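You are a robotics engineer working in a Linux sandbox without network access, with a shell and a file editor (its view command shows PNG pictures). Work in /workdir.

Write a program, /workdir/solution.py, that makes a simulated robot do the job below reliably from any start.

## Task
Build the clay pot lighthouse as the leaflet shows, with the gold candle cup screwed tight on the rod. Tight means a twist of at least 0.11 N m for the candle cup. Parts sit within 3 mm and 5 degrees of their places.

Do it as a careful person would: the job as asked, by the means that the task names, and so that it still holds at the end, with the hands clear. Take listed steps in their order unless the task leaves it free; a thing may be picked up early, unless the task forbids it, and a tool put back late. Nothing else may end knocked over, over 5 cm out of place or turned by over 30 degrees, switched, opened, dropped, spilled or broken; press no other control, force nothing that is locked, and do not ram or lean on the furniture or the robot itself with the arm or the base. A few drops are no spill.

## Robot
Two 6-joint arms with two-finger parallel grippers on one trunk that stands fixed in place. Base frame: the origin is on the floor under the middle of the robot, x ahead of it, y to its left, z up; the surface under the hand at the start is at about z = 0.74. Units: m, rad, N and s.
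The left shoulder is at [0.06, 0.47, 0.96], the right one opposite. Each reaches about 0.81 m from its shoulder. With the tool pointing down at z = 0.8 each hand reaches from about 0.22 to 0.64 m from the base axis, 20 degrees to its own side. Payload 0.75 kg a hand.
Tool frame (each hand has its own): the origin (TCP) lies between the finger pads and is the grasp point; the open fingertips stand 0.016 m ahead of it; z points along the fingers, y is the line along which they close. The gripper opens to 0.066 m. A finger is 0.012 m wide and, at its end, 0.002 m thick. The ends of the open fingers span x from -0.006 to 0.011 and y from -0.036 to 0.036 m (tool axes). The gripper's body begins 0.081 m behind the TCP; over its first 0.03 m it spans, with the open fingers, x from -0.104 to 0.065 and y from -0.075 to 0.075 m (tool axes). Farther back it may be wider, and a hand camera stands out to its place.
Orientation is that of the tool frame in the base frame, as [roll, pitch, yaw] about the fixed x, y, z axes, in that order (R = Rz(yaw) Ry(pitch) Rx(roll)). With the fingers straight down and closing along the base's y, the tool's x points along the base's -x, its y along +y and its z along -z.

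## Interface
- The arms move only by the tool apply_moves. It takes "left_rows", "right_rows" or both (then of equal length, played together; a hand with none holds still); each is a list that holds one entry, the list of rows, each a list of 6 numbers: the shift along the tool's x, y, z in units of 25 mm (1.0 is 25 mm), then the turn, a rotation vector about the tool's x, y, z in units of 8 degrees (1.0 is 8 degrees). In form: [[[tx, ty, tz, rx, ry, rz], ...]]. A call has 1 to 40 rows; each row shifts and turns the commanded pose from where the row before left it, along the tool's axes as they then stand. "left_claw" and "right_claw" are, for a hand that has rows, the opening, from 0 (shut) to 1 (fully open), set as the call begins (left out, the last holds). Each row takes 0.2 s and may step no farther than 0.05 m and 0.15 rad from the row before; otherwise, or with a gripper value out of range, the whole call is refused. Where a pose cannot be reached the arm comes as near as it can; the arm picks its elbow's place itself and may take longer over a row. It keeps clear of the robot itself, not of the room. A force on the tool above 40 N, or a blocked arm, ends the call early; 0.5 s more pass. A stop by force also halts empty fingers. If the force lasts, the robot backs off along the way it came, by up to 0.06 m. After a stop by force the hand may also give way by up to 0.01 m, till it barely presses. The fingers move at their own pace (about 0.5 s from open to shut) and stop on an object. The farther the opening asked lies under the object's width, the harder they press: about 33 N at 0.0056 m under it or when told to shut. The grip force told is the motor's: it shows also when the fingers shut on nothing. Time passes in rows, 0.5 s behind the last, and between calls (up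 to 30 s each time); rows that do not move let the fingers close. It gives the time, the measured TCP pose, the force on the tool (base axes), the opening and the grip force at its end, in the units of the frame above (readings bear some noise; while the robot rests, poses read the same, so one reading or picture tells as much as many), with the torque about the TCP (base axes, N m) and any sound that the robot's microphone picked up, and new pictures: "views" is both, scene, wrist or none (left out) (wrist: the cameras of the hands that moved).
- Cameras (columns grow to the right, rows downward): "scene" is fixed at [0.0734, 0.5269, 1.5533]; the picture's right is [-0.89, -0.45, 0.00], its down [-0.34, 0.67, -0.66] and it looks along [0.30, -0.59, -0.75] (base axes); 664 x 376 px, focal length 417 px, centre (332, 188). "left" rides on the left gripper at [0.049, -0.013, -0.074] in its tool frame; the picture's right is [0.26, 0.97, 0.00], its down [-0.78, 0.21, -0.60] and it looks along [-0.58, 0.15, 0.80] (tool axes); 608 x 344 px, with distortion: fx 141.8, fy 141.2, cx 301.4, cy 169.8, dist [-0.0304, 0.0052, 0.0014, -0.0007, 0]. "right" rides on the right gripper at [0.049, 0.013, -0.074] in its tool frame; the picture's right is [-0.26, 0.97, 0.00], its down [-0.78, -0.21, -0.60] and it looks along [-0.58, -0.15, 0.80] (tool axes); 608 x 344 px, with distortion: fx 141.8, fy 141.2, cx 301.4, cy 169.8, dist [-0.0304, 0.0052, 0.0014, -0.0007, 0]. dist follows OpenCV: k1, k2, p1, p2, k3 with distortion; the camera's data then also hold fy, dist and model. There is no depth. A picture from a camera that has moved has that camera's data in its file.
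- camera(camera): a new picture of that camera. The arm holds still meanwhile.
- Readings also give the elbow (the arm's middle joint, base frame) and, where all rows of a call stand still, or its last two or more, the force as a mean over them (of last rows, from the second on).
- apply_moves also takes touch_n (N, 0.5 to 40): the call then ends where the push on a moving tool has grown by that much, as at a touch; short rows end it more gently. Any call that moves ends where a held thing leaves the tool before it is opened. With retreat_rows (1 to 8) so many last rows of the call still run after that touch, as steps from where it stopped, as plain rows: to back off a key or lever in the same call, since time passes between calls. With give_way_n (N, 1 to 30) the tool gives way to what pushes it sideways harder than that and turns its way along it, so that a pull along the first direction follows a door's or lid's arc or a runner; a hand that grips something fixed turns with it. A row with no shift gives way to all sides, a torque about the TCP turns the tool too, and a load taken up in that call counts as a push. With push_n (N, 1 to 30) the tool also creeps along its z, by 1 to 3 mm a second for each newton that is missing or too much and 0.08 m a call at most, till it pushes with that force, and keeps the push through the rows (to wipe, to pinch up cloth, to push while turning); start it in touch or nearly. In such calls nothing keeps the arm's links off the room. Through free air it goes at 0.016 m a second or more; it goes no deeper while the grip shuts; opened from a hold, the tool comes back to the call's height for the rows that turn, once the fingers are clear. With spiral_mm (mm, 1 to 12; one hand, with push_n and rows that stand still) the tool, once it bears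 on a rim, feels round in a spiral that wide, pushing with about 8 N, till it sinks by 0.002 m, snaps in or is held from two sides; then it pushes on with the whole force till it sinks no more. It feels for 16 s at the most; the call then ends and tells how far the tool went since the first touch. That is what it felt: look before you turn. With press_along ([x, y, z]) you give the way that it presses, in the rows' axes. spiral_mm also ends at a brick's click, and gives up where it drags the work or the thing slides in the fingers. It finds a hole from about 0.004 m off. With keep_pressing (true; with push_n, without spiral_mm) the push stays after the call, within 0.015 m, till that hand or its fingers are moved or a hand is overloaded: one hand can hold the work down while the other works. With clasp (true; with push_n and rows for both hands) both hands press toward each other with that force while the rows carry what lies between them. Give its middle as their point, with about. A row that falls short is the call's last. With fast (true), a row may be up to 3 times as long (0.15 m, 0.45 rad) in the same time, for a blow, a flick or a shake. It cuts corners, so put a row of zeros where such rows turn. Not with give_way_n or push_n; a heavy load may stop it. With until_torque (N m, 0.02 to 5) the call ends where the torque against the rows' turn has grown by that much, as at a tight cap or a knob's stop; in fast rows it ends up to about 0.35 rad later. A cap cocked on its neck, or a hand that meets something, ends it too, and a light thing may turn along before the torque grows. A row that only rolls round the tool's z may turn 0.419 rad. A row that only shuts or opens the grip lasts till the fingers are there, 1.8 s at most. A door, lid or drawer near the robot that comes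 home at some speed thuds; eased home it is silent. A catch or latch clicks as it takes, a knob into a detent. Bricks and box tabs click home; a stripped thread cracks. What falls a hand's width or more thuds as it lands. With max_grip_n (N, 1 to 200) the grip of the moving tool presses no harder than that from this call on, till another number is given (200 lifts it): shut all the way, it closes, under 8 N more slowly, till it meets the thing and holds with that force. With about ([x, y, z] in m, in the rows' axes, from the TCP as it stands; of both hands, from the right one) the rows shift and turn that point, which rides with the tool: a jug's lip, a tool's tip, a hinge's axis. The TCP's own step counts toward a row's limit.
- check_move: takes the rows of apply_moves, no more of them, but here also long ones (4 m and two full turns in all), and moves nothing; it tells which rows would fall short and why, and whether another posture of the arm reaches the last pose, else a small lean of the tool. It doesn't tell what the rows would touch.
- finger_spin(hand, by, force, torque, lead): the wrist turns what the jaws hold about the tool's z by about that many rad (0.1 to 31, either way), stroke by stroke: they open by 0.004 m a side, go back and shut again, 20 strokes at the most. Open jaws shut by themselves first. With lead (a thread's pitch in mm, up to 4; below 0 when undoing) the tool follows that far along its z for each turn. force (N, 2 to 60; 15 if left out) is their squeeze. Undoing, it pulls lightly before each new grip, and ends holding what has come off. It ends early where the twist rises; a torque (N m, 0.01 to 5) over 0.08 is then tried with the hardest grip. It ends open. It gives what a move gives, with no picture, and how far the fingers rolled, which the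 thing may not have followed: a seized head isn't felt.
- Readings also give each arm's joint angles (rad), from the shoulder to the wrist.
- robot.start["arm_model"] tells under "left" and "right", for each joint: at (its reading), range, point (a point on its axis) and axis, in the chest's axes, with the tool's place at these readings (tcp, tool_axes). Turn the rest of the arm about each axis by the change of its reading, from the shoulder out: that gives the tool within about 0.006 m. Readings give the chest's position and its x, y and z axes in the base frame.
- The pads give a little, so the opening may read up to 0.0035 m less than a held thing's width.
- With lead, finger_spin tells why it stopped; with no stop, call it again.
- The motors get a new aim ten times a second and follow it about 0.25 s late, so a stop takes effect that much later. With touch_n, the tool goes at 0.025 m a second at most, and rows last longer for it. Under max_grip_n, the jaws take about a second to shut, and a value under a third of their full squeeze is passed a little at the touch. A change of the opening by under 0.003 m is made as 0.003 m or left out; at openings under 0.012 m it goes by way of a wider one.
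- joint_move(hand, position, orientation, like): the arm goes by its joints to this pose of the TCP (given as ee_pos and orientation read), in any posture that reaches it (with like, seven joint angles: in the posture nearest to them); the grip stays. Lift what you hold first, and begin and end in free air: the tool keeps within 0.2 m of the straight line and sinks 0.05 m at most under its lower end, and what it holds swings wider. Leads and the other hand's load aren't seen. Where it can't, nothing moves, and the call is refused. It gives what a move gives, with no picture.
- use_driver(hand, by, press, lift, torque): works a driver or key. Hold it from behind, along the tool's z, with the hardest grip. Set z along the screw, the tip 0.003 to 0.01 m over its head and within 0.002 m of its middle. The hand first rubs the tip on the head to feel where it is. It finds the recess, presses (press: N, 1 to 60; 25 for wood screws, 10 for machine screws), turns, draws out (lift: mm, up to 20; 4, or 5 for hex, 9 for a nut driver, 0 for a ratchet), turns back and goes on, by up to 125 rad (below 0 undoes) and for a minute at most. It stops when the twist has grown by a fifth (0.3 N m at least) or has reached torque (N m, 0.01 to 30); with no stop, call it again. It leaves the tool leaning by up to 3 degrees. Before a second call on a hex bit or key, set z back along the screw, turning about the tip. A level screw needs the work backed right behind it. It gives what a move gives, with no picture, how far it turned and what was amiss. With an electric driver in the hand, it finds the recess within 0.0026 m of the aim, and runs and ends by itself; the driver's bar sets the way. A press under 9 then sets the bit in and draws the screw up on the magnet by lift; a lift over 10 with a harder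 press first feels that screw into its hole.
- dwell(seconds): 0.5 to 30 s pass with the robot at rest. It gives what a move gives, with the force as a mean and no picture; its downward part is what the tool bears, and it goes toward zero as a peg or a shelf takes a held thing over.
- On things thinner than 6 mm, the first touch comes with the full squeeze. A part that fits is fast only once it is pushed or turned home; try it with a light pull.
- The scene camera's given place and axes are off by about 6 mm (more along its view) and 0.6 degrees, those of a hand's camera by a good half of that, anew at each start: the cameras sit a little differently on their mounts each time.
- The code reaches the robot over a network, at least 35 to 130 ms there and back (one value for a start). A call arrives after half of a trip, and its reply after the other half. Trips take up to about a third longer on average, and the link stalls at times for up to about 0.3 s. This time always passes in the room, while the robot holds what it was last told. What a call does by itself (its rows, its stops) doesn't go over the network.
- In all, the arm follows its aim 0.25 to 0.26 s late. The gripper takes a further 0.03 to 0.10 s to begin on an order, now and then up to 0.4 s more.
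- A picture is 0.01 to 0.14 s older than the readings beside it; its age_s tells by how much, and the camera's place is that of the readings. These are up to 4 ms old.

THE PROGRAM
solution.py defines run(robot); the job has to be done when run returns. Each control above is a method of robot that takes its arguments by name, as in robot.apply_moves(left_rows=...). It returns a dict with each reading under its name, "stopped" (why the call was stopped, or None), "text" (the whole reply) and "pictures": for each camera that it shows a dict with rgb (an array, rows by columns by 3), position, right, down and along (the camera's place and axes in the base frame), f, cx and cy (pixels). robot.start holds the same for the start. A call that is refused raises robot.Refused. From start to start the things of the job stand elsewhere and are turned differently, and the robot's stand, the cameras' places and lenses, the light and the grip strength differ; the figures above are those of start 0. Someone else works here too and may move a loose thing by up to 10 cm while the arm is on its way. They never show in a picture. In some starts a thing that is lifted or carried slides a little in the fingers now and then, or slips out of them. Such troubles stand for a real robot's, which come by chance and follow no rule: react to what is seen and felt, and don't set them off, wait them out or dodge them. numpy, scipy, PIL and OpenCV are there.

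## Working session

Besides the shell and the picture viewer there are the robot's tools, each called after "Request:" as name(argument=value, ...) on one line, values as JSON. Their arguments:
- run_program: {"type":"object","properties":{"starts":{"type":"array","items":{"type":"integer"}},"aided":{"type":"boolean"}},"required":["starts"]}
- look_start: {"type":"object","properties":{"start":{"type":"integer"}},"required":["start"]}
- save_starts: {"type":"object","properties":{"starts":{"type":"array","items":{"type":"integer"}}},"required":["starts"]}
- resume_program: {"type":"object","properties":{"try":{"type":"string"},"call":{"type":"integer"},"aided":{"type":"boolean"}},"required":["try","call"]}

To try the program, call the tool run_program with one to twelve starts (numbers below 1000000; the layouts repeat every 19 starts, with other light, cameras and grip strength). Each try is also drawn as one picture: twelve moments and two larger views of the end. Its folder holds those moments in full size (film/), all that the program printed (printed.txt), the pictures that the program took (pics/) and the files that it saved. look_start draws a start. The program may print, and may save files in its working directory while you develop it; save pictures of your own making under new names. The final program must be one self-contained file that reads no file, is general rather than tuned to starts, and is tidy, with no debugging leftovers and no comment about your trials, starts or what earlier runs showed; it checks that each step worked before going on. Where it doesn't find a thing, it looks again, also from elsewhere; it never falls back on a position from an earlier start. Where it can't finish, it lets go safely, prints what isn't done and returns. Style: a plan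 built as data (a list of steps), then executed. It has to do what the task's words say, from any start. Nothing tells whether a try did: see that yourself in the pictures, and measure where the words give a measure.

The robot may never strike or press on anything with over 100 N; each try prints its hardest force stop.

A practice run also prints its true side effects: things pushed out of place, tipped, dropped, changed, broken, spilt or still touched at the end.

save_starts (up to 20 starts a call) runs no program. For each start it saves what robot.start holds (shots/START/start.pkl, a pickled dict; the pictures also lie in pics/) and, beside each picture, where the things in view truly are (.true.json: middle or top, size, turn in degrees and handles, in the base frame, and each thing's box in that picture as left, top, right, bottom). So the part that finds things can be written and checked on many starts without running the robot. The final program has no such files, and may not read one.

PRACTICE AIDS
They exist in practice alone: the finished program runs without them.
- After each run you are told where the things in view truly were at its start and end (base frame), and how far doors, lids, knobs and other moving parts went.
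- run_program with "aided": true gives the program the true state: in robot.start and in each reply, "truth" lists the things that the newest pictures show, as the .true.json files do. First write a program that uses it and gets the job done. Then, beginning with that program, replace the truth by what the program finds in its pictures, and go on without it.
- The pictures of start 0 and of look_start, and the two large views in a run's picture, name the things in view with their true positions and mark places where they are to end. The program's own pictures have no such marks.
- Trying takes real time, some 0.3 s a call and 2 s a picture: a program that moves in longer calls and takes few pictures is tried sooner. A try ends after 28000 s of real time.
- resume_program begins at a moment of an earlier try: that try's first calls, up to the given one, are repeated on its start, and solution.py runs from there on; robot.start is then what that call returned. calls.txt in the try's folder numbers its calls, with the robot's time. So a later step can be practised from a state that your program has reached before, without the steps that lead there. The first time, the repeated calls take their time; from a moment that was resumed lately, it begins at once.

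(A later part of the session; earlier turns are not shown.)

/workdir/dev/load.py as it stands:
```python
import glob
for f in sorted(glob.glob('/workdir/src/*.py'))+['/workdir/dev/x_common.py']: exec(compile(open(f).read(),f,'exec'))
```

Request:
run_program(starts=[0,1,2,3,4,5,6,7,8,9,10,11], aided=true)

```text
start 0: the program ran to its end; ended at 16 s after 8 calls; force stops 0; side effects: none; picture: runs/014_start0/film.png
truly, at the start (base frame, m): lighthouse base middle [0.48, -0.008, 0.83], turned -90.0 degrees; large red pot middle [0.46, 0.223, 0.777], turned -122.0 degrees; medium white pot middle [0.347, -0.324, 0.764], turned -108.0 degrees; small blue pot middle [0.595, 0.239, 0.769], turned -84.0 degrees; gallery saucer middle [0.563, -0.274, 0.754], turned 21.0 degrees; battery candle middle [0.361, -0.005, 0.765], turned 52.0 degrees; lantern tube middle [0.361, 0.087, 0.779], turned 3.0 degrees; lighthouse roof middle [0.443, -0.208, 0.77], turned 10.0 degrees; candle cup middle [0.441, 0.329, 0.751], turned -174.0 degrees; lighthouse project board middle [0.56, -0.008, 0.744], turned -90.0 degrees
truly, at the end (base frame, m): lighthouse base middle [0.48, -0.008, 0.83], turned -90.0 degrees; large red pot middle [0.46, 0.223, 0.777], turned -122.0 degrees; medium white pot middle [0.347, -0.324, 0.764], turned -108.0 degrees; small blue pot middle [0.595, 0.239, 0.769], turned -84.0 degrees; gallery saucer middle [0.563, -0.274, 0.754], turned 21.0 degrees; battery candle middle [0.361, -0.005, 0.765], turned 52.0 degrees; lantern tube middle [0.361, 0.087, 0.779], turned 3.0 degrees; lighthouse roof middle [0.443, -0.208, 0.77], turned 10.0 degrees; candle cup middle [0.441, 0.329, 0.751], turned -174.0 degrees; teal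 t-shirt middle [0.528, -0.539, 0.772], its own corners (two of the hem, then the upper outer ends) [[0.503, -0.566, 0.741], [0.513, -0.507, 0.741], [0.498, -0.448, 0.741], [0.572, -0.583, 0.741]], the middle of its top edge [0.543, -0.515, 0.801], 19% lying open

start 1: the program ran to its end; ended at 15 s after 8 calls; force stops 0; side effects: none; picture: runs/014_start1/film.png
truly, at the start (base frame, m): lighthouse base middle [0.476, 0.017, 0.83], turned -71.0 degrees; large red pot middle [0.509, 0.165, 0.777], turned 144.0 degrees; medium white pot middle [0.364, 0.152, 0.773], turned 1.0 degrees; small blue pot middle [0.431, -0.106, 0.769], turned -24.0 degrees; gallery saucer middle [0.472, -0.364, 0.746], turned 171.0 degrees; battery candle middle [0.542, -0.267, 0.765], turned 84.0 degrees; lantern tube middle [0.313, 0.263, 0.777], turned 11.0 degrees; lighthouse roof middle [0.468, -0.187, 0.77], turned -5.0 degrees; candle cup middle [0.466, 0.345, 0.751], turned 17.0 degrees; lighthouse project board middle [0.51, -0.008, 0.744], turned -90.0 degrees; lighthouse leaflet middle [0.684, -0.008, 0.882], turned -90.0 degrees
truly, at the end (base frame, m): lighthouse base middle [0.476, 0.017, 0.83], turned -71.0 degrees; large red pot middle [0.509, 0.165, 0.777], turned 144.0 degrees; medium white pot middle [0.364, 0.152, 0.773], turned 1.0 degrees; small blue pot middle [0.431, -0.106, 0.769], turned -24.0 degrees; gallery saucer middle [0.472, -0.364, 0.746], turned 171.0 degrees; battery candle middle [0.542, -0.267, 0.765], turned 84.0 degrees; lantern tube middle [0.313, 0.263, 0.777], turned 11.0 degrees; lighthouse roof middle [0.468, -0.187, 0.77], turned -5.0 degrees; teal t-shirt middle [0.478, -0.538, 0.772], its own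 corners (two of the hem, then the upper outer ends) [[0.453, -0.566, 0.741], [0.464, -0.507, 0.741], [0.448, -0.448, 0.741], [0.523, -0.583, 0.741]], the middle of its top edge [0.493, -0.515, 0.801], 19% lying open

start 2: the program ran to its end; ended at 15 s after 8 calls; force stops 0; side effects: none; picture: runs/014_start2/film.png
truly, at the start (base frame, m): lighthouse base middle [0.425, -0.042, 0.83], turned -91.0 degrees; large red pot middle [0.504, 0.202, 0.777], turned 145.0 degrees; medium white pot middle [0.358, -0.183, 0.773], turned -37.0 degrees; small blue pot middle [0.308, -0.061, 0.769], turned 45.0 degrees; gallery saucer middle [0.47, -0.197, 0.755], turned 23.0 degrees; battery candle middle [0.532, -0.391, 0.756], turned 174.0 degrees; lantern tube middle [0.391, 0.116, 0.779], turned 28.0 degrees; lighthouse roof middle [0.414, -0.384, 0.761], turned -23.0 degrees; candle cup middle [0.402, 0.251, 0.751], turned -112.0 degrees; lighthouse project board middle [0.505, -0.043, 0.744], turned -91.0 degrees; lighthouse leaflet middle [0.678, -0.046, 0.882], turned -91.0 degrees
truly, at the end (base frame, m): lighthouse base middle [0.425, -0.042, 0.83], turned -91.0 degrees; large red pot middle [0.504, 0.202, 0.777], turned 145.0 degrees; medium white pot middle [0.358, -0.183, 0.773], turned -37.0 degrees; small blue pot middle [0.308, -0.061, 0.769], turned 45.0 degrees; gallery saucer middle [0.47, -0.197, 0.755], turned 23.0 degrees; battery candle middle [0.532, -0.391, 0.756], turned 174.0 degrees; lantern tube middle [0.391, 0.116, 0.779], turned 28.0 degrees; lighthouse roof middle [0.414, -0.384, 0.761], turned -23.0 degrees; candle cup middle [0.402, 0.251, 0.751], turned -112.0 degrees; teal t-shirt middle [0.478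, -0.588, 0.772], its own corners (two of the hem, then the upper outer ends) [[0.453, -0.616, 0.741], [0.464, -0.557, 0.741], [0.448, -0.498, 0.741], [0.523, -0.633, 0.741]], the middle of its top edge [0.493, -0.565, 0.801], 19% lying open; lighthouse project board middle [0.505, -0.043, 0.744], turned -91.0 degrees

start 3: the program ran to its end; ended at 15 s after 8 calls; force stops 0; side effects: none; picture: runs/014_start3/film.png
truly, at the start (base frame, m): lighthouse base middle [0.406, 0.086, 0.83], turned 62.0 degrees; large red pot middle [0.552, 0.217, 0.777], turned -101.0 degrees; medium white pot middle [0.485, -0.147, 0.773], turned 141.0 degrees; small blue pot middle [0.411, 0.227, 0.769], turned -82.0 degrees; gallery saucer middle [0.552, -0.246, 0.755], turned 7.0 degrees; battery candle middle [0.344, -0.291, 0.761], turned -112.0 degrees; lantern tube middle [0.57, 0.13, 0.779], turned 167.0 degrees; lighthouse roof middle [0.422, -0.05, 0.77], turned 109.0 degrees; candle cup middle [0.403, 0.294, 0.751], turned 85.0 degrees; lighthouse project board middle [0.538, -0.014, 0.744], turned -89.0 degrees; lighthouse leaflet middle [0.712, -0.013, 0.882], turned -89.0 degrees
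truly, at the end (base frame, m): lighthouse base middle [0.406, 0.086, 0.83], turned 62.0 degrees; large red pot middle [0.552, 0.217, 0.777], turned -101.0 degrees; medium white pot middle [0.485, -0.147, 0.773], turned 141.0 degrees; small blue pot middle [0.411, 0.227, 0.769], turned -82.0 degrees; gallery saucer middle [0.552, -0.246, 0.755], turned 7.0 degrees; battery candle middle [0.344, -0.291, 0.761], turned -112.0 degrees; lantern tube middle [0.57, 0.13, 0.779], turned 167.0 degrees; lighthouse roof middle [0.422, -0.05, 0.77], turned 109.0 degrees; candle cup middle [0.403, 0.294, 0.751], turned 85.0 degrees; teal t-shirt middle [0.478, -0.539, 0.772], its own corners (two of the hem, then the upper outer ends) [[0.453, -0.566, 0.741], [0.463, -0.507, 0.741], [0.448, -0.448, 0.741], [0.522, -0.583, 0.741]], the middle of its top edge [0.493, -0.515, 0.801], 19% lying open

start 4: the program ran to its end; ended at 17 s after 8 calls; force stops 0; side effects: none; picture: runs/014_start4/film.png
truly, at the start (base frame, m): lighthouse base middle [0.372, -0.097, 0.83], turned -46.0 degrees; large red pot middle [0.304, 0.204, 0.774], turned 5.0 degrees; medium white pot middle [0.291, -0.304, 0.773], turned 3.0 degrees; small blue pot middle [0.5, 0.093, 0.769], turned -88.0 degrees; gallery saucer middle [0.426, -0.31, 0.755], turned -19.0 degrees; battery candle middle [0.526, -0.323, 0.765], turned 109.0 degrees; lantern tube middle [0.406, 0.068, 0.779], turned 26.0 degrees; lighthouse roof middle [0.365, -0.469, 0.761], turned 71.0 degrees; candle cup middle [0.502, -0.01, 0.76], turned 153.0 degrees; lighthouse project board middle [0.473, -0.066, 0.744], turned -87.0 degrees; lighthouse leaflet middle [0.647, -0.058, 0.882], turned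 -87.0 degrees; teal t-shirt middle [0.428, -0.639, 0.772], its own corners (two of the hem, then the upper outer ends) [[0.403, -0.666, 0.741], [0.413, -0.607, 0.741], [0.398, -0.548, 0.741], [0.472, -0.683, 0.741]], the middle of its top edge [0.443, -0.615, 0.801], 19% lying open
truly, at the end (base frame, m): lighthouse base middle [0.372, -0.097, 0.83], turned -46.0 degrees; large red pot middle [0.304, 0.204, 0.774], turned 5.0 degrees; medium white pot middle [0.291, -0.304, 0.773], turned 3.0 degrees; small blue pot middle [0.5, 0.093, 0.769], turned -88.0 degrees; gallery saucer middle [0.426, -0.31, 0.755], turned -19.0 degrees; battery candle middle [0.526, -0.323, 0.765], turned 109.0 degrees; lantern tube middle [0.406, 0.068, 0.779], turned 26.0 degrees; lighthouse roof middle [0.365, -0.469, 0.761], turned 71.0 degrees; candle cup middle [0.502, -0.01, 0.76], turned 153.0 degrees; teal t-shirt middle [0.428, -0.639, 0.772], its own corners (two of the hem, then the upper outer ends) [[0.403, -0.666, 0.741], [0.413, -0.607, 0.741], [0.398, -0.548, 0.741], [0.472, -0.683, 0.741]], the middle of its top edge [0.443, -0.615, 0.801], 19% lying open; lighthouse project board middle [0.473, -0.066, 0.744], turned -87.0 degrees

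start 5: the program ran to its end; ended at 16 s after 8 calls; force stops 0; side effects: none; picture: runs/014_start5/film.png
truly, at the start (base frame, m): lighthouse base middle [0.385, -0.057, 0.83], turned -87.0 degrees; large red pot middle [0.285, 0.317, 0.768], turned -167.0 degrees; medium white pot middle [0.375, -0.177, 0.773], turned 115.0 degrees; small blue pot middle [0.481, 0.321, 0.76], turned 173.0 degrees; gallery saucer middle [0.473, -0.307, 0.755], turned 9.0 degrees; battery candle middle [0.272, -0.228, 0.765], turned -103.0 degrees; lantern tube middle [0.46, 0.174, 0.779], turned 62.0 degrees; lighthouse roof middle [0.487, -0.181, 0.77], turned -111.0 degrees; candle cup middle [0.325, 0.125, 0.76], turned -50.0 degrees; lighthouse project board middle [0.465, -0.052, 0.744], turned -87.0 degrees; lighthouse leaflet middle [0.638, -0.041, 0.882], turned -87.0 degrees; teal t-shirt middle [0.428, -0.538, 0.772], its own corners (two of the hem, then the upper outer ends) [[0.403, -0.566, 0.741], [0.414, -0.507, 0.741], [0.398, -0.448, 0.741], [0.473, -0.583, 0.741]], the middle of its top edge [0.443, -0.515, 0.801], 19% lying open
truly, at the end (base frame, m): lighthouse base middle [0.385, -0.057, 0.83], turned -87.0 degrees; large red pot middle [0.285, 0.317, 0.768], turned -167.0 degrees; medium white pot middle [0.375, -0.177, 0.773], turned 115.0 degrees; small blue pot middle [0.481, 0.321, 0.76], turned 173.0 degrees; gallery saucer middle [0.473, -0.307, 0.755], turned 9.0 degrees; battery candle middle [0.272, -0.228, 0.765], turned -103.0 degrees; lantern tube middle [0.46, 0.174, 0.779], turned 62.0 degrees; lighthouse roof middle [0.487, -0.181, 0.77], turned -111.0 degrees; candle cup middle [0.325, 0.125, 0.76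], turned -50.0 degrees; teal t-shirt middle [0.428, -0.538, 0.772], its own corners (two of the hem, then the upper outer ends) [[0.403, -0.566, 0.741], [0.414, -0.507, 0.741], [0.398, -0.448, 0.741], [0.473, -0.583, 0.741]], the middle of its top edge [0.443, -0.515, 0.801], 19% lying open; lighthouse project board middle [0.465, -0.052, 0.744], turned -87.0 degrees

start 6: the program ran to its end; ended at 16 s after 8 calls; force stops 0; side effects: none; picture: runs/014_start6/film.png
truly, at the start (base frame, m): lighthouse base middle [0.48, -0.058, 0.83], turned -90.0 degrees; large red pot middle [0.565, 0.217, 0.774], turned -12.0 degrees; medium white pot middle [0.507, -0.189, 0.773], turned -36.0 degrees; small blue pot middle [0.483, 0.068, 0.769], turned 124.0 degrees; gallery saucer middle [0.497, -0.316, 0.755], turned -164.0 degrees; battery candle middle [0.369, -0.272, 0.765], turned -172.0 degrees; lantern tube middle [0.351, 0.274, 0.77], turned -43.0 degrees; lighthouse roof middle [0.412, -0.415, 0.761], turned -79.0 degrees; candle cup middle [0.568, 0.122, 0.76], turned -19.0 degrees; lighthouse project board middle [0.56, -0.058, 0.744], turned -90.0 degrees; lighthouse leaflet middle [0.734, -0.058, 0.882], turned -90.0 degrees
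truly, at the end (base frame, m): lighthouse base middle [0.48, -0.058, 0.83], turned -90.0 degrees; large red pot middle [0.565, 0.217, 0.774], turned -12.0 degrees; medium white pot middle [0.507, -0.189, 0.773], turned -36.0 degrees; small blue pot middle [0.483, 0.068, 0.769], turned 124.0 degrees; gallery saucer middle [0.497, -0.316, 0.755], turned -164.0 degrees; battery candle middle [0.369, -0.272, 0.765], turned -172.0 degrees; lantern tube middle [0.351, 0.274, 0.77], turned -43.0 degrees; lighthouse roof middle [0.412, -0.415, 0.761], turned -79.0 degrees; candle cup middle [0.568, 0.122, 0.76], turned -19.0 degrees; teal t-shirt middle [0.528, -0.589, 0.772], its own corners (two of the hem, then the upper outer ends) [[0.503, -0.616, 0.741], [0.513, -0.557, 0.741], [0.498, -0.498, 0.741], [0.572, -0.633, 0.741]], the middle of its top edge [0.543, -0.565, 0.801], 19% lying open

start 7: the program ran to its end; ended at 16 s after 8 calls; force stops 0; side effects: none; picture: runs/014_start7/film.png
truly, at the start (base frame, m): lighthouse base middle [0.41, 0.045, 0.83], turned 152.0 degrees; large red pot middle [0.435, 0.299, 0.777], turned -23.0 degrees; medium white pot middle [0.368, -0.276, 0.764], turned 101.0 degrees; small blue pot middle [0.317, 0.387, 0.76], turned 135.0 degrees; gallery saucer middle [0.462, -0.223, 0.754], turned -171.0 degrees; battery candle middle [0.349, 0.163, 0.765], turned -2.0 degrees; lantern tube middle [0.289, 0.062, 0.779], turned -176.0 degrees; lighthouse roof middle [0.387, -0.087, 0.77], turned -78.0 degrees; candle cup middle [0.28, -0.067, 0.76], turned -10.0 degrees; lighthouse project board middle [0.46, 0.042, 0.744], turned -90.0 degrees; lighthouse leaflet middle [0.634, 0.042, 0.882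], turned -90.0 degrees; teal t-shirt middle [0.428, -0.489, 0.772], its own corners (two of the hem, then the upper outer ends) [[0.403, -0.516, 0.741], [0.413, -0.457, 0.741], [0.398, -0.398, 0.741], [0.472, -0.533, 0.741]], the middle of its top edge [0.443, -0.465, 0.801], 19% lying open
truly, at the end (base frame, m): lighthouse base middle [0.41, 0.045, 0.83], turned 152.0 degrees; large red pot middle [0.435, 0.299, 0.777], turned -23.0 degrees; medium white pot middle [0.368, -0.276, 0.764], turned 101.0 degrees; small blue pot middle [0.317, 0.387, 0.76], turned 135.0 degrees; gallery saucer middle [0.462, -0.223, 0.754], turned -171.0 degrees; battery candle middle [0.349, 0.163, 0.765], turned -2.0 degrees; lantern tube middle [0.289, 0.062, 0.779], turned -176.0 degrees; lighthouse roof middle [0.387, -0.087, 0.77], turned -78.0 degrees; candle cup middle [0.28, -0.067, 0.76], turned -10.0 degrees; teal t-shirt middle [0.428, -0.489, 0.772], its own corners (two of the hem, then the upper outer ends) [[0.403, -0.516, 0.741], [0.413, -0.457, 0.741], [0.398, -0.398, 0.741], [0.472, -0.533, 0.741]], the middle of its top edge [0.443, -0.465, 0.801], 19% lying open; lighthouse project board middle [0.46, 0.042, 0.744], turned -90.0 degrees

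start 8: the program ran to its end; ended at 16 s after 8 calls; force stops 0; side effects: none; picture: runs/014_start8/film.png
truly, at the start (base frame, m): lighthouse base middle [0.49, -0.039, 0.83], turned -93.0 degrees; large red pot middle [0.44, 0.096, 0.777], turned 152.0 degrees; medium white pot middle [0.443, -0.192, 0.773], turned -71.0 degrees; small blue pot middle [0.365, -0.094, 0.769], turned -105.0 degrees; gallery saucer middle [0.575, -0.196, 0.755], turned 86.0 degrees; battery candle middle [0.505, -0.399, 0.756], turned -18.0 degrees; lantern tube middle [0.594, 0.089, 0.779], turned -139.0 degrees; lighthouse roof middle [0.377, -0.382, 0.761], turned -31.0 degrees; candle cup middle [0.404, 0.271, 0.751], turned 65.0 degrees; lighthouse project board middle [0.57, -0.043, 0.744], turned -93.0 degrees; lighthouse leaflet middle [0.744, -0.052, 0.882], turned -93.0 degrees
truly, at the end (base frame, m): lighthouse base middle [0.49, -0.039, 0.83], turned -93.0 degrees; large red pot middle [0.44, 0.096, 0.777], turned 152.0 degrees; medium white pot middle [0.443, -0.192, 0.773], turned -71.0 degrees; small blue pot middle [0.365, -0.094, 0.769], turned -105.0 degrees; gallery saucer middle [0.575, -0.196, 0.755], turned 86.0 degrees; battery candle middle [0.505, -0.399, 0.756], turned -18.0 degrees; lantern tube middle [0.594, 0.089, 0.779], turned -139.0 degrees; lighthouse roof middle [0.377, -0.382, 0.761], turned -31.0 degrees; candle cup middle [0.404, 0.271, 0.751], turned 65.0 degrees; teal t-shirt middle [0.528, -0.588, 0.772], its own corners (two of the hem, then the upper outer ends) [[0.503, -0.616, 0.741], [0.514, -0.557, 0.741], [0.498, -0.498, 0.741], [0.573, -0.633, 0.741]], the middle of its top edge [0.543, -0.565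, 0.801], 19% lying open

start 9: the program ran to its end; ended at 16 s after 8 calls; force stops 0; side effects: none; picture: runs/014_start9/film.png
truly, at the start (base frame, m): lighthouse base middle [0.483, -0.103, 0.83], turned -36.0 degrees; large red pot middle [0.409, 0.202, 0.777], turned 79.0 degrees; medium white pot middle [0.321, -0.22, 0.773], turned 38.0 degrees; small blue pot middle [0.342, 0.062, 0.769], turned -151.0 degrees; gallery saucer middle [0.436, -0.284, 0.755], turned 176.0 degrees; battery candle middle [0.313, -0.054, 0.765], turned 79.0 degrees; lantern tube middle [0.35, -0.128, 0.779], turned -23.0 degrees; lighthouse roof middle [0.512, -0.294, 0.77], turned 177.0 degrees; candle cup middle [0.377, 0.329, 0.751], turned 56.0 degrees; lighthouse project board middle [0.519, -0.058, 0.744], turned -93.0 degrees; lighthouse leaflet middle [0.693, -0.067, 0.882], turned -93.0 degrees; teal t-shirt middle [0.478, -0.539, 0.772], its own corners (two of the hem, then the upper outer ends) [[0.453, -0.566, 0.741], [0.463, -0.507, 0.741], [0.448, -0.448, 0.741], [0.522, -0.583, 0.741]], the middle of its top edge [0.493, -0.515, 0.801], 19% lying open
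truly, at the end (base frame, m): lighthouse base middle [0.483, -0.103, 0.83], turned -36.0 degrees; large red pot middle [0.409, 0.202, 0.777], turned 79.0 degrees; medium white pot middle [0.321, -0.22, 0.773], turned 38.0 degrees; small blue pot middle [0.342, 0.062, 0.769], turned -151.0 degrees; gallery saucer middle [0.436, -0.284, 0.755], turned 176.0 degrees; battery candle middle [0.313, -0.054, 0.765], turned 79.0 degrees; lantern tube middle [0.35, -0.128, 0.779], turned -23.0 degrees; lighthouse roof middle [0.512, -0.294, 0.77], turned 177.0 degrees; candle cup middle [0.377, 0.329, 0.751], turned 56.0 degrees; teal t-shirt middle [0.478, -0.539, 0.772], its own corners (two of the hem, then the upper outer ends) [[0.453, -0.566, 0.741], [0.463, -0.507, 0.741], [0.448, -0.448, 0.741], [0.522, -0.583, 0.741]], the middle of its top edge [0.493, -0.515, 0.801], 19% lying open; lighthouse project board middle [0.519, -0.058, 0.744], turned -93.0 degrees

start 10: the program ran to its end; ended at 17 s after 8 calls; force stops 0; side effects: none; picture: runs/014_start10/film.png
truly, at the start (base frame, m): lighthouse base middle [0.478, -0.094, 0.83], turned 81.0 degrees; large red pot middle [0.343, 0.103, 0.777], turned -90.0 degrees; medium white pot middle [0.323, -0.209, 0.773], turned -174.0 degrees; small blue pot middle [0.494, 0.041, 0.769], turned -35.0 degrees; gallery saucer middle [0.436, -0.475, 0.746], turned -125.0 degrees; battery candle middle [0.319, -0.058, 0.765], turned -83.0 degrees; lantern tube middle [0.435, 0.129, 0.779], turned 169.0 degrees; lighthouse roof middle [0.497, -0.277, 0.77], turned 92.0 degrees; candle cup middle [0.361, -0.128, 0.76], turned 44.0 degrees; lighthouse project board middle [0.514, -0.1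, 0.744], turned -86.0 degrees; lighthouse leaflet middle [0.688, -0.089, 0.882], turned -86.0 degrees; teal t-shirt middle [0.478, -0.688, 0.772], its own corners (two of the hem, then the upper outer ends) [[0.453, -0.716, 0.741], [0.464, -0.657, 0.741], [0.448, -0.598, 0.741], [0.523, -0.733, 0.741]], the middle of its top edge [0.493, -0.665, 0.801], 19% lying open
truly, at the end (base frame, m): lighthouse base middle [0.478, -0.094, 0.83], turned 81.0 degrees; large red pot middle [0.343, 0.103, 0.777], turned -90.0 degrees; medium white pot middle [0.323, -0.209, 0.773], turned -174.0 degrees; small blue pot middle [0.494, 0.041, 0.769], turned -35.0 degrees; gallery saucer middle [0.436, -0.475, 0.746], turned -125.0 degrees; battery candle middle [0.319, -0.058, 0.765], turned -83.0 degrees; lantern tube middle [0.435, 0.129, 0.779], turned 169.0 degrees; lighthouse roof middle [0.497, -0.277, 0.77], turned 92.0 degrees; candle cup middle [0.361, -0.128, 0.76], turned 44.0 degrees; lighthouse project board middle [0.514, -0.1, 0.744], turned -86.0 degrees; teal t-shirt middle [0.478, -0.688, 0.772], its own corners (two of the hem, then the upper outer ends) [[0.453, -0.716, 0.741], [0.464, -0.657, 0.741], [0.448, -0.598, 0.741], [0.523, -0.733, 0.741]], the middle of its top edge [0.493, -0.665, 0.801], 19% lying open

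start 11: the program ran to its end; ended at 15 s after 8 calls; force stops 0; side effects: none; picture: runs/014_start11/film.png
truly, at the start (base frame, m): lighthouse base middle [0.452, 0.026, 0.83], turned -93.0 degrees; large red pot middle [0.384, 0.254, 0.777], turned -96.0 degrees; medium white pot middle [0.338, -0.105, 0.773], turned 12.0 degrees; small blue pot middle [0.456, 0.147, 0.769], turned -54.0 degrees; gallery saucer middle [0.484, -0.253, 0.752], turned 22.0 degrees; battery candle middle [0.372, -0.219, 0.765], turned 132.0 degrees; lantern tube middle [0.411, 0.401, 0.77], turned 163.0 degrees; lighthouse roof middle [0.546, -0.109, 0.77], turned 168.0 degrees; candle cup middle [0.593, 0.347, 0.751], turned -127.0 degrees; lighthouse project board middle [0.532, 0.021, 0.744], turned -93.0 degrees
truly, at the end (base frame, m): lighthouse base middle [0.452, 0.026, 0.83], turned -93.0 degrees; large red pot middle [0.384, 0.254, 0.777], turned -96.0 degrees; medium white pot middle [0.338, -0.105, 0.773], turned 12.0 degrees; small blue pot middle [0.456, 0.147, 0.769], turned -54.0 degrees; gallery saucer middle [0.484, -0.253, 0.752], turned 22.0 degrees; battery candle middle [0.372, -0.219, 0.765], turned 132.0 degrees; lantern tube middle [0.411, 0.401, 0.77], turned 163.0 degrees; lighthouse roof middle [0.546, -0.109, 0.77], turned 168.0 degrees; candle cup middle [0.593, 0.347, 0.751], turned -127.0 degrees; teal t-shirt middle [0.478, -0.488, 0.772], its own corners (two of the hem, then the upper outer ends) [[0.453, -0.516, 0.741], [0.464, -0.457, 0.741], [0.448, -0.398, 0.741], [0.523, -0.533, 0.741]], the middle of its top edge [0.493, -0.465, 0.801], 19% lying open
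```

```bash
cd /workdir; ls runs; cat runs/*_start0/printed.txt | tail -5
```

```text
002_start1
003_start0
004_start2
005_start2
007_start2
008_start2
009_start2
010_start2
011_start2
012_start2
013_start2
014_start0
014_start1
014_start10
014_start11
014_start2
014_start3
014_start4
014_start5
014_start6
014_start7
014_start8
014_start9
move left cmd [0.46 0.22 0.95] err [-158.    96.7   -4.6] rot [-0.2  0.5 -0.4] F [5.4, -5.0, -1.1] w 0.0661 None
move left cmd [0.46 0.22 0.84] err [-158.    97.4    3.1] rot [-0.9 -0.5 -0.2] F [0.9, -1.1, 3.6] w 0.0661 None
move left cmd [0.44 0.33 0.84] err [-161.6   97.8   -3.5] rot [-0.7  0.8 -0.4] F [6.9, -0.9, -2.5] w 0.0661 None
move left cmd [0.44 0.33 0.8 ] err [-156.7   98.1    1.9] rot [-1.  -0.6 -0.3] F [1.9, -1.1, 3.8] w 0.0661 None
move left cmd [0.36 0.33 0.8 ] err [-135.3   99.9   -3. ] rot [-0.7  0.6 -0.3] F [8.0, 0.4, -3.9] w 0.0661 None
```

Request:
run_program(starts=[12,13,14,15,16,17,18], aided=true)

```text
start 12: the program ran to its end; ended at 17 s after 8 calls; force stops 0; side effects: none; picture: runs/015_start12/film.png
truly, at the start (base frame, m): lighthouse base middle [0.451, -0.085, 0.83], turned -95.0 degrees; large red pot middle [0.566, 0.15, 0.775], turned 102.0 degrees; medium white pot middle [0.371, -0.258, 0.773], turned -88.0 degrees; small blue pot middle [0.355, 0.232, 0.76], turned -141.0 degrees; gallery saucer middle [0.529, -0.38, 0.755], turned 29.0 degrees; battery candle middle [0.363, -0.368, 0.765], turned -165.0 degrees; lantern tube middle [0.47, 0.214, 0.77], turned 46.0 degrees; lighthouse roof middle [0.538, -0.282, 0.77], turned 23.0 degrees; candle cup middle [0.337, 0.096, 0.76], turned 21.0 degrees; lighthouse project board middle [0.527, -0.124, 0.744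], turned -88.0 degrees; lighthouse leaflet middle [0.701, -0.119, 0.882], turned -88.0 degrees; teal t-shirt middle [0.478, -0.639, 0.772], its own corners (two of the hem, then the upper outer ends) [[0.453, -0.666, 0.741], [0.463, -0.607, 0.741], [0.448, -0.548, 0.741], [0.522, -0.683, 0.741]], the middle of its top edge [0.493, -0.615, 0.801], 19% lying open
truly, at the end (base frame, m): lighthouse base middle [0.451, -0.085, 0.83], turned -95.0 degrees; large red pot middle [0.566, 0.15, 0.775], turned 102.0 degrees; medium white pot middle [0.371, -0.258, 0.773], turned -88.0 degrees; small blue pot middle [0.355, 0.232, 0.76], turned -141.0 degrees; gallery saucer middle [0.529, -0.38, 0.755], turned 29.0 degrees; battery candle middle [0.363, -0.368, 0.765], turned -165.0 degrees; lantern tube middle [0.47, 0.214, 0.77], turned 46.0 degrees; lighthouse roof middle [0.538, -0.282, 0.77], turned 23.0 degrees; candle cup middle [0.337, 0.096, 0.76], turned 21.0 degrees; teal t-shirt middle [0.478, -0.639, 0.772], its own corners (two of the hem, then the upper outer ends) [[0.453, -0.666, 0.741], [0.463, -0.607, 0.741], [0.448, -0.548, 0.741], [0.522, -0.683, 0.741]], the middle of its top edge [0.493, -0.615, 0.801], 19% lying open; lighthouse project board middle [0.527, -0.124, 0.744], turned -88.0 degrees

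start 13: the program ran to its end; ended at 15 s after 8 calls; force stops 0; side effects: none; picture: runs/015_start13/film.png
truly, at the start (base frame, m): lighthouse base middle [0.446, 0.025, 0.83], turned -94.0 degrees; large red pot middle [0.475, 0.277, 0.777], turned 10.0 degrees; medium white pot middle [0.328, -0.1, 0.773], turned -118.0 degrees; small blue pot middle [0.375, 0.155, 0.769], turned -94.0 degrees; gallery saucer middle [0.474, -0.253, 0.752], turned 17.0 degrees; battery candle middle [0.31, -0.198, 0.765], turned 155.0 degrees; lantern tube middle [0.466, 0.159, 0.779], turned 88.0 degrees; lighthouse roof middle [0.506, -0.105, 0.77], turned -94.0 degrees; candle cup middle [0.568, 0.184, 0.76], turned -7.0 degrees; lighthouse project board middle [0.525, 0.019, 0.744], turned -94.0 degrees; lighthouse leaflet middle [0.699, 0.006, 0.882], turned -94.0 degrees
truly, at the end (base frame, m): lighthouse base middle [0.446, 0.025, 0.83], turned -94.0 degrees; large red pot middle [0.475, 0.277, 0.777], turned 10.0 degrees; medium white pot middle [0.328, -0.1, 0.773], turned -118.0 degrees; small blue pot middle [0.375, 0.155, 0.769], turned -94.0 degrees; gallery saucer middle [0.474, -0.253, 0.752], turned 17.0 degrees; battery candle middle [0.31, -0.198, 0.765], turned 155.0 degrees; lantern tube middle [0.466, 0.159, 0.779], turned 88.0 degrees; lighthouse roof middle [0.506, -0.105, 0.77], turned -94.0 degrees; candle cup middle [0.568, 0.184, 0.76], turned -7.0 degrees; teal t-shirt middle [0.478, -0.539, 0.772], its own corners (two of the hem, then the upper outer ends) [[0.453, -0.566, 0.741], [0.463, -0.507, 0.741], [0.448, -0.448, 0.741], [0.522, -0.583, 0.741]], the middle of its top edge [0.493, -0.515, 0.801], 19%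 lying open

start 14: the program ran to its end; ended at 15 s after 8 calls; force stops 0; side effects: none; picture: runs/015_start14/film.png
truly, at the start (base frame, m): lighthouse base middle [0.48, -0.008, 0.83], turned -90.0 degrees; large red pot middle [0.574, -0.129, 0.777], turned 101.0 degrees; medium white pot middle [0.444, -0.138, 0.773], turned 130.0 degrees; small blue pot middle [0.456, 0.308, 0.76], turned 42.0 degrees; gallery saucer middle [0.532, -0.362, 0.746], turned -128.0 degrees; battery candle middle [0.442, -0.233, 0.765], turned -90.0 degrees; lantern tube middle [0.515, 0.123, 0.779], turned 149.0 degrees; lighthouse roof middle [0.356, -0.32, 0.761], turned 120.0 degrees; candle cup middle [0.303, 0.266, 0.751], turned -6.0 degrees; lighthouse project board middle [0.56, -0.008, 0.744], turned -90.0 degrees
truly, at the end (base frame, m): lighthouse base middle [0.48, -0.008, 0.83], turned -90.0 degrees; large red pot middle [0.574, -0.129, 0.777], turned 101.0 degrees; medium white pot middle [0.444, -0.138, 0.773], turned 130.0 degrees; small blue pot middle [0.456, 0.308, 0.76], turned 42.0 degrees; gallery saucer middle [0.532, -0.362, 0.746], turned -128.0 degrees; battery candle middle [0.442, -0.233, 0.765], turned -90.0 degrees; lantern tube middle [0.515, 0.123, 0.779], turned 149.0 degrees; lighthouse roof middle [0.356, -0.32, 0.761], turned 120.0 degrees; candle cup middle [0.303, 0.266, 0.751], turned -6.0 degrees; teal t-shirt middle [0.528, -0.539, 0.772], its own corners (two of the hem, then the upper outer ends) [[0.503, -0.566, 0.741], [0.513, -0.507, 0.741], [0.498, -0.448, 0.741], [0.572, -0.583, 0.741]], the middle of its top edge [0.543, -0.515, 0.801], 19% lying open

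start 15: the program ran to its end; ended at 18 s after 8 calls; force stops 0; side effects: none; picture: runs/015_start15/film.png
truly, at the start (base frame, m): lighthouse base middle [0.487, -0.128, 0.83], turned -89.0 degrees; large red pot middle [0.491, 0.119, 0.777], turned -89.0 degrees; medium white pot middle [0.47, -0.261, 0.773], turned -19.0 degrees; small blue pot middle [0.358, -0.035, 0.769], turned -174.0 degrees; gallery saucer middle [0.589, -0.355, 0.755], turned 30.0 degrees; battery candle middle [0.431, -0.399, 0.763], turned 103.0 degrees; lantern tube middle [0.386, 0.048, 0.779], turned 156.0 degrees; lighthouse roof middle [0.595, -0.255, 0.77], turned 14.0 degrees; candle cup middle [0.41, 0.143, 0.756], turned -21.0 degrees; lighthouse project board middle [0.567, -0.127, 0.744], turned -89.0 degrees; teal t-shirt middle [0.528, -0.639, 0.772], its own corners (two of the hem, then the upper outer ends) [[0.503, -0.666, 0.741], [0.513, -0.607, 0.741], [0.498, -0.548, 0.741], [0.572, -0.683, 0.741]], the middle of its top edge [0.543, -0.615, 0.801], 19% lying open; lighthouse leaflet middle [0.74, -0.124, 0.882], turned -89.0 degrees
truly, at the end (base frame, m): lighthouse base middle [0.487, -0.128, 0.83], turned -89.0 degrees; large red pot middle [0.491, 0.119, 0.777], turned -89.0 degrees; medium white pot middle [0.47, -0.261, 0.773], turned -19.0 degrees; small blue pot middle [0.358, -0.035, 0.769], turned -174.0 degrees; gallery saucer middle [0.589, -0.355, 0.755], turned 30.0 degrees; battery candle middle [0.431, -0.399, 0.763], turned 103.0 degrees; lantern tube middle [0.386, 0.048, 0.779], turned 156.0 degrees; lighthouse roof middle [0.595, -0.255, 0.77], turned 14.0 degrees; candle cup middle [0.41, 0.143, 0.756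], turned -21.0 degrees; teal t-shirt middle [0.528, -0.639, 0.772], its own corners (two of the hem, then the upper outer ends) [[0.503, -0.666, 0.741], [0.513, -0.607, 0.741], [0.498, -0.548, 0.741], [0.572, -0.683, 0.741]], the middle of its top edge [0.543, -0.615, 0.801], 19% lying open; lighthouse project board middle [0.567, -0.127, 0.744], turned -89.0 degrees

start 16: the program ran to its end; ended at 15 s after 8 calls; force stops 0; side effects: none; picture: runs/015_start16/film.png
truly, at the start (base frame, m): lighthouse base middle [0.36, 0.099, 0.83], turned -117.0 degrees; large red pot middle [0.506, 0.433, 0.768], turned 152.0 degrees; medium white pot middle [0.429, -0.258, 0.764], turned 128.0 degrees; small blue pot middle [0.457, 0.309, 0.769], turned 104.0 degrees; gallery saucer middle [0.521, -0.237, 0.746], turned -86.0 degrees; battery candle middle [0.443, -0.031, 0.765], turned -89.0 degrees; lantern tube middle [0.361, 0.266, 0.779], turned 49.0 degrees; lighthouse roof middle [0.476, -0.113, 0.77], turned 81.0 degrees; candle cup middle [0.485, 0.112, 0.76], turned -166.0 degrees; lighthouse project board middle [0.51, 0.092, 0.744], turned -90.0 degrees; lighthouse leaflet middle [0.684, 0.092, 0.882], turned -90.0 degrees
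truly, at the end (base frame, m): lighthouse base middle [0.36, 0.099, 0.83], turned -117.0 degrees; large red pot middle [0.506, 0.433, 0.768], turned 152.0 degrees; medium white pot middle [0.429, -0.258, 0.764], turned 128.0 degrees; small blue pot middle [0.457, 0.309, 0.769], turned 104.0 degrees; gallery saucer middle [0.521, -0.237, 0.746], turned -86.0 degrees; battery candle middle [0.443, -0.031, 0.765], turned -89.0 degrees; lantern tube middle [0.361, 0.266, 0.779], turned 49.0 degrees; lighthouse roof middle [0.476, -0.113, 0.77], turned 81.0 degrees; candle cup middle [0.485, 0.112, 0.76], turned -166.0 degrees; teal t-shirt middle [0.478, -0.438, 0.772], its own corners (two of the hem, then the upper outer ends) [[0.453, -0.466, 0.741], [0.464, -0.407, 0.741], [0.448, -0.348, 0.741], [0.523, -0.483, 0.741]], the middle of its top edge [0.493, -0.415, 0.801], 19% lying open; lighthouse project board middle [0.51, 0.092, 0.744], turned -90.0 degrees

start 17: the program ran to its end; ended at 15 s after 8 calls; force stops 0; side effects: none; picture: runs/015_start17/film.png
truly, at the start (base frame, m): lighthouse base middle [0.48, 0.042, 0.83], turned -90.0 degrees; large red pot middle [0.527, 0.388, 0.768], turned -87.0 degrees; medium white pot middle [0.524, -0.183, 0.773], turned 66.0 degrees; small blue pot middle [0.42, 0.159, 0.769], turned -69.0 degrees; gallery saucer middle [0.544, -0.279, 0.746], turned -169.0 degrees; battery candle middle [0.355, 0.079, 0.765], turned 18.0 degrees; lantern tube middle [0.374, 0.256, 0.779], turned -68.0 degrees; lighthouse roof middle [0.515, -0.088, 0.77], turned 57.0 degrees; candle cup middle [0.407, 0.35, 0.751], turned -29.0 degrees; lighthouse project board middle [0.56, 0.042, 0.744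], turned -90.0 degrees; lighthouse leaflet middle [0.734, 0.042, 0.882], turned -90.0 degrees
truly, at the end (base frame, m): lighthouse base middle [0.48, 0.042, 0.83], turned -90.0 degrees; large red pot middle [0.527, 0.388, 0.768], turned -87.0 degrees; medium white pot middle [0.524, -0.183, 0.773], turned 66.0 degrees; small blue pot middle [0.42, 0.159, 0.769], turned -69.0 degrees; gallery saucer middle [0.544, -0.279, 0.746], turned -169.0 degrees; battery candle middle [0.355, 0.079, 0.765], turned 18.0 degrees; lantern tube middle [0.374, 0.256, 0.779], turned -68.0 degrees; lighthouse roof middle [0.515, -0.088, 0.77], turned 57.0 degrees; candle cup middle [0.407, 0.35, 0.751], turned -29.0 degrees; teal t-shirt middle [0.528, -0.488, 0.772], its own corners (two of the hem, then the upper outer ends) [[0.503, -0.516, 0.741], [0.514, -0.457, 0.741], [0.498, -0.398, 0.741], [0.573, -0.533, 0.741]], the middle of its top edge [0.543, -0.465, 0.801], 19% lying open

start 18: the program ran to its end; ended at 15 s after 8 calls; force stops 0; side effects: none; picture: runs/015_start18/film.png
truly, at the start (base frame, m): lighthouse base middle [0.43, -0.008, 0.83], turned -90.0 degrees; large red pot middle [0.494, 0.207, 0.777], turned -94.0 degrees; medium white pot middle [0.381, -0.134, 0.773], turned -176.0 degrees; small blue pot middle [0.419, 0.325, 0.76], turned 127.0 degrees; gallery saucer middle [0.416, -0.345, 0.746], turned -83.0 degrees; battery candle middle [0.294, -0.042, 0.765], turned -178.0 degrees; lantern tube middle [0.407, 0.19, 0.779], turned 166.0 degrees; lighthouse roof middle [0.514, -0.24, 0.77], turned -61.0 degrees; candle cup middle [0.315, 0.263, 0.756], turned 9.0 degrees; lighthouse project board middle [0.51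, -0.008, 0.744], turned -90.0 degrees; lighthouse leaflet middle [0.684, -0.008, 0.882], turned -90.0 degrees
truly, at the end (base frame, m): lighthouse base middle [0.43, -0.008, 0.83], turned -90.0 degrees; large red pot middle [0.494, 0.207, 0.777], turned -94.0 degrees; medium white pot middle [0.381, -0.134, 0.773], turned -176.0 degrees; small blue pot middle [0.419, 0.325, 0.76], turned 127.0 degrees; gallery saucer middle [0.416, -0.345, 0.746], turned -83.0 degrees; battery candle middle [0.294, -0.042, 0.765], turned -178.0 degrees; lantern tube middle [0.407, 0.19, 0.779], turned 166.0 degrees; lighthouse roof middle [0.514, -0.24, 0.77], turned -61.0 degrees; candle cup middle [0.315, 0.263, 0.756], turned 9.0 degrees; teal t-shirt middle [0.478, -0.539, 0.772], its own corners (two of the hem, then the upper outer ends) [[0.453, -0.566, 0.741], [0.463, -0.507, 0.741], [0.448, -0.448, 0.741], [0.522, -0.583, 0.741]], the middle of its top edge [0.493, -0.515, 0.801], 19% lying open
```

```bash
cd /workdir; cat > /tmp/a.py <<'E'
exec(open('/workdir/dev/load.py').read())
import glob
rows=[]
for k in (1,4,15,18):
    L=pickle.load(open(glob.glob(f'/workdir/runs/01[45]_start{k}/log.pkl')[0],'rb'))
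    ims=[r['pictures'][n]['rgb'][::-1,::-1,::-1][70:] for _,_,r in L[1:] if 'left' in r.get('pictures',{}) for n in('left','right')]
    rows.append(np.hstack([ims[0],ims[2],ims[3]]))
cv2.imwrite('/workdir/tmp/o.png',np.vstack(rows))
E
python3 /tmp/a.py
```

```text
(no output)
```

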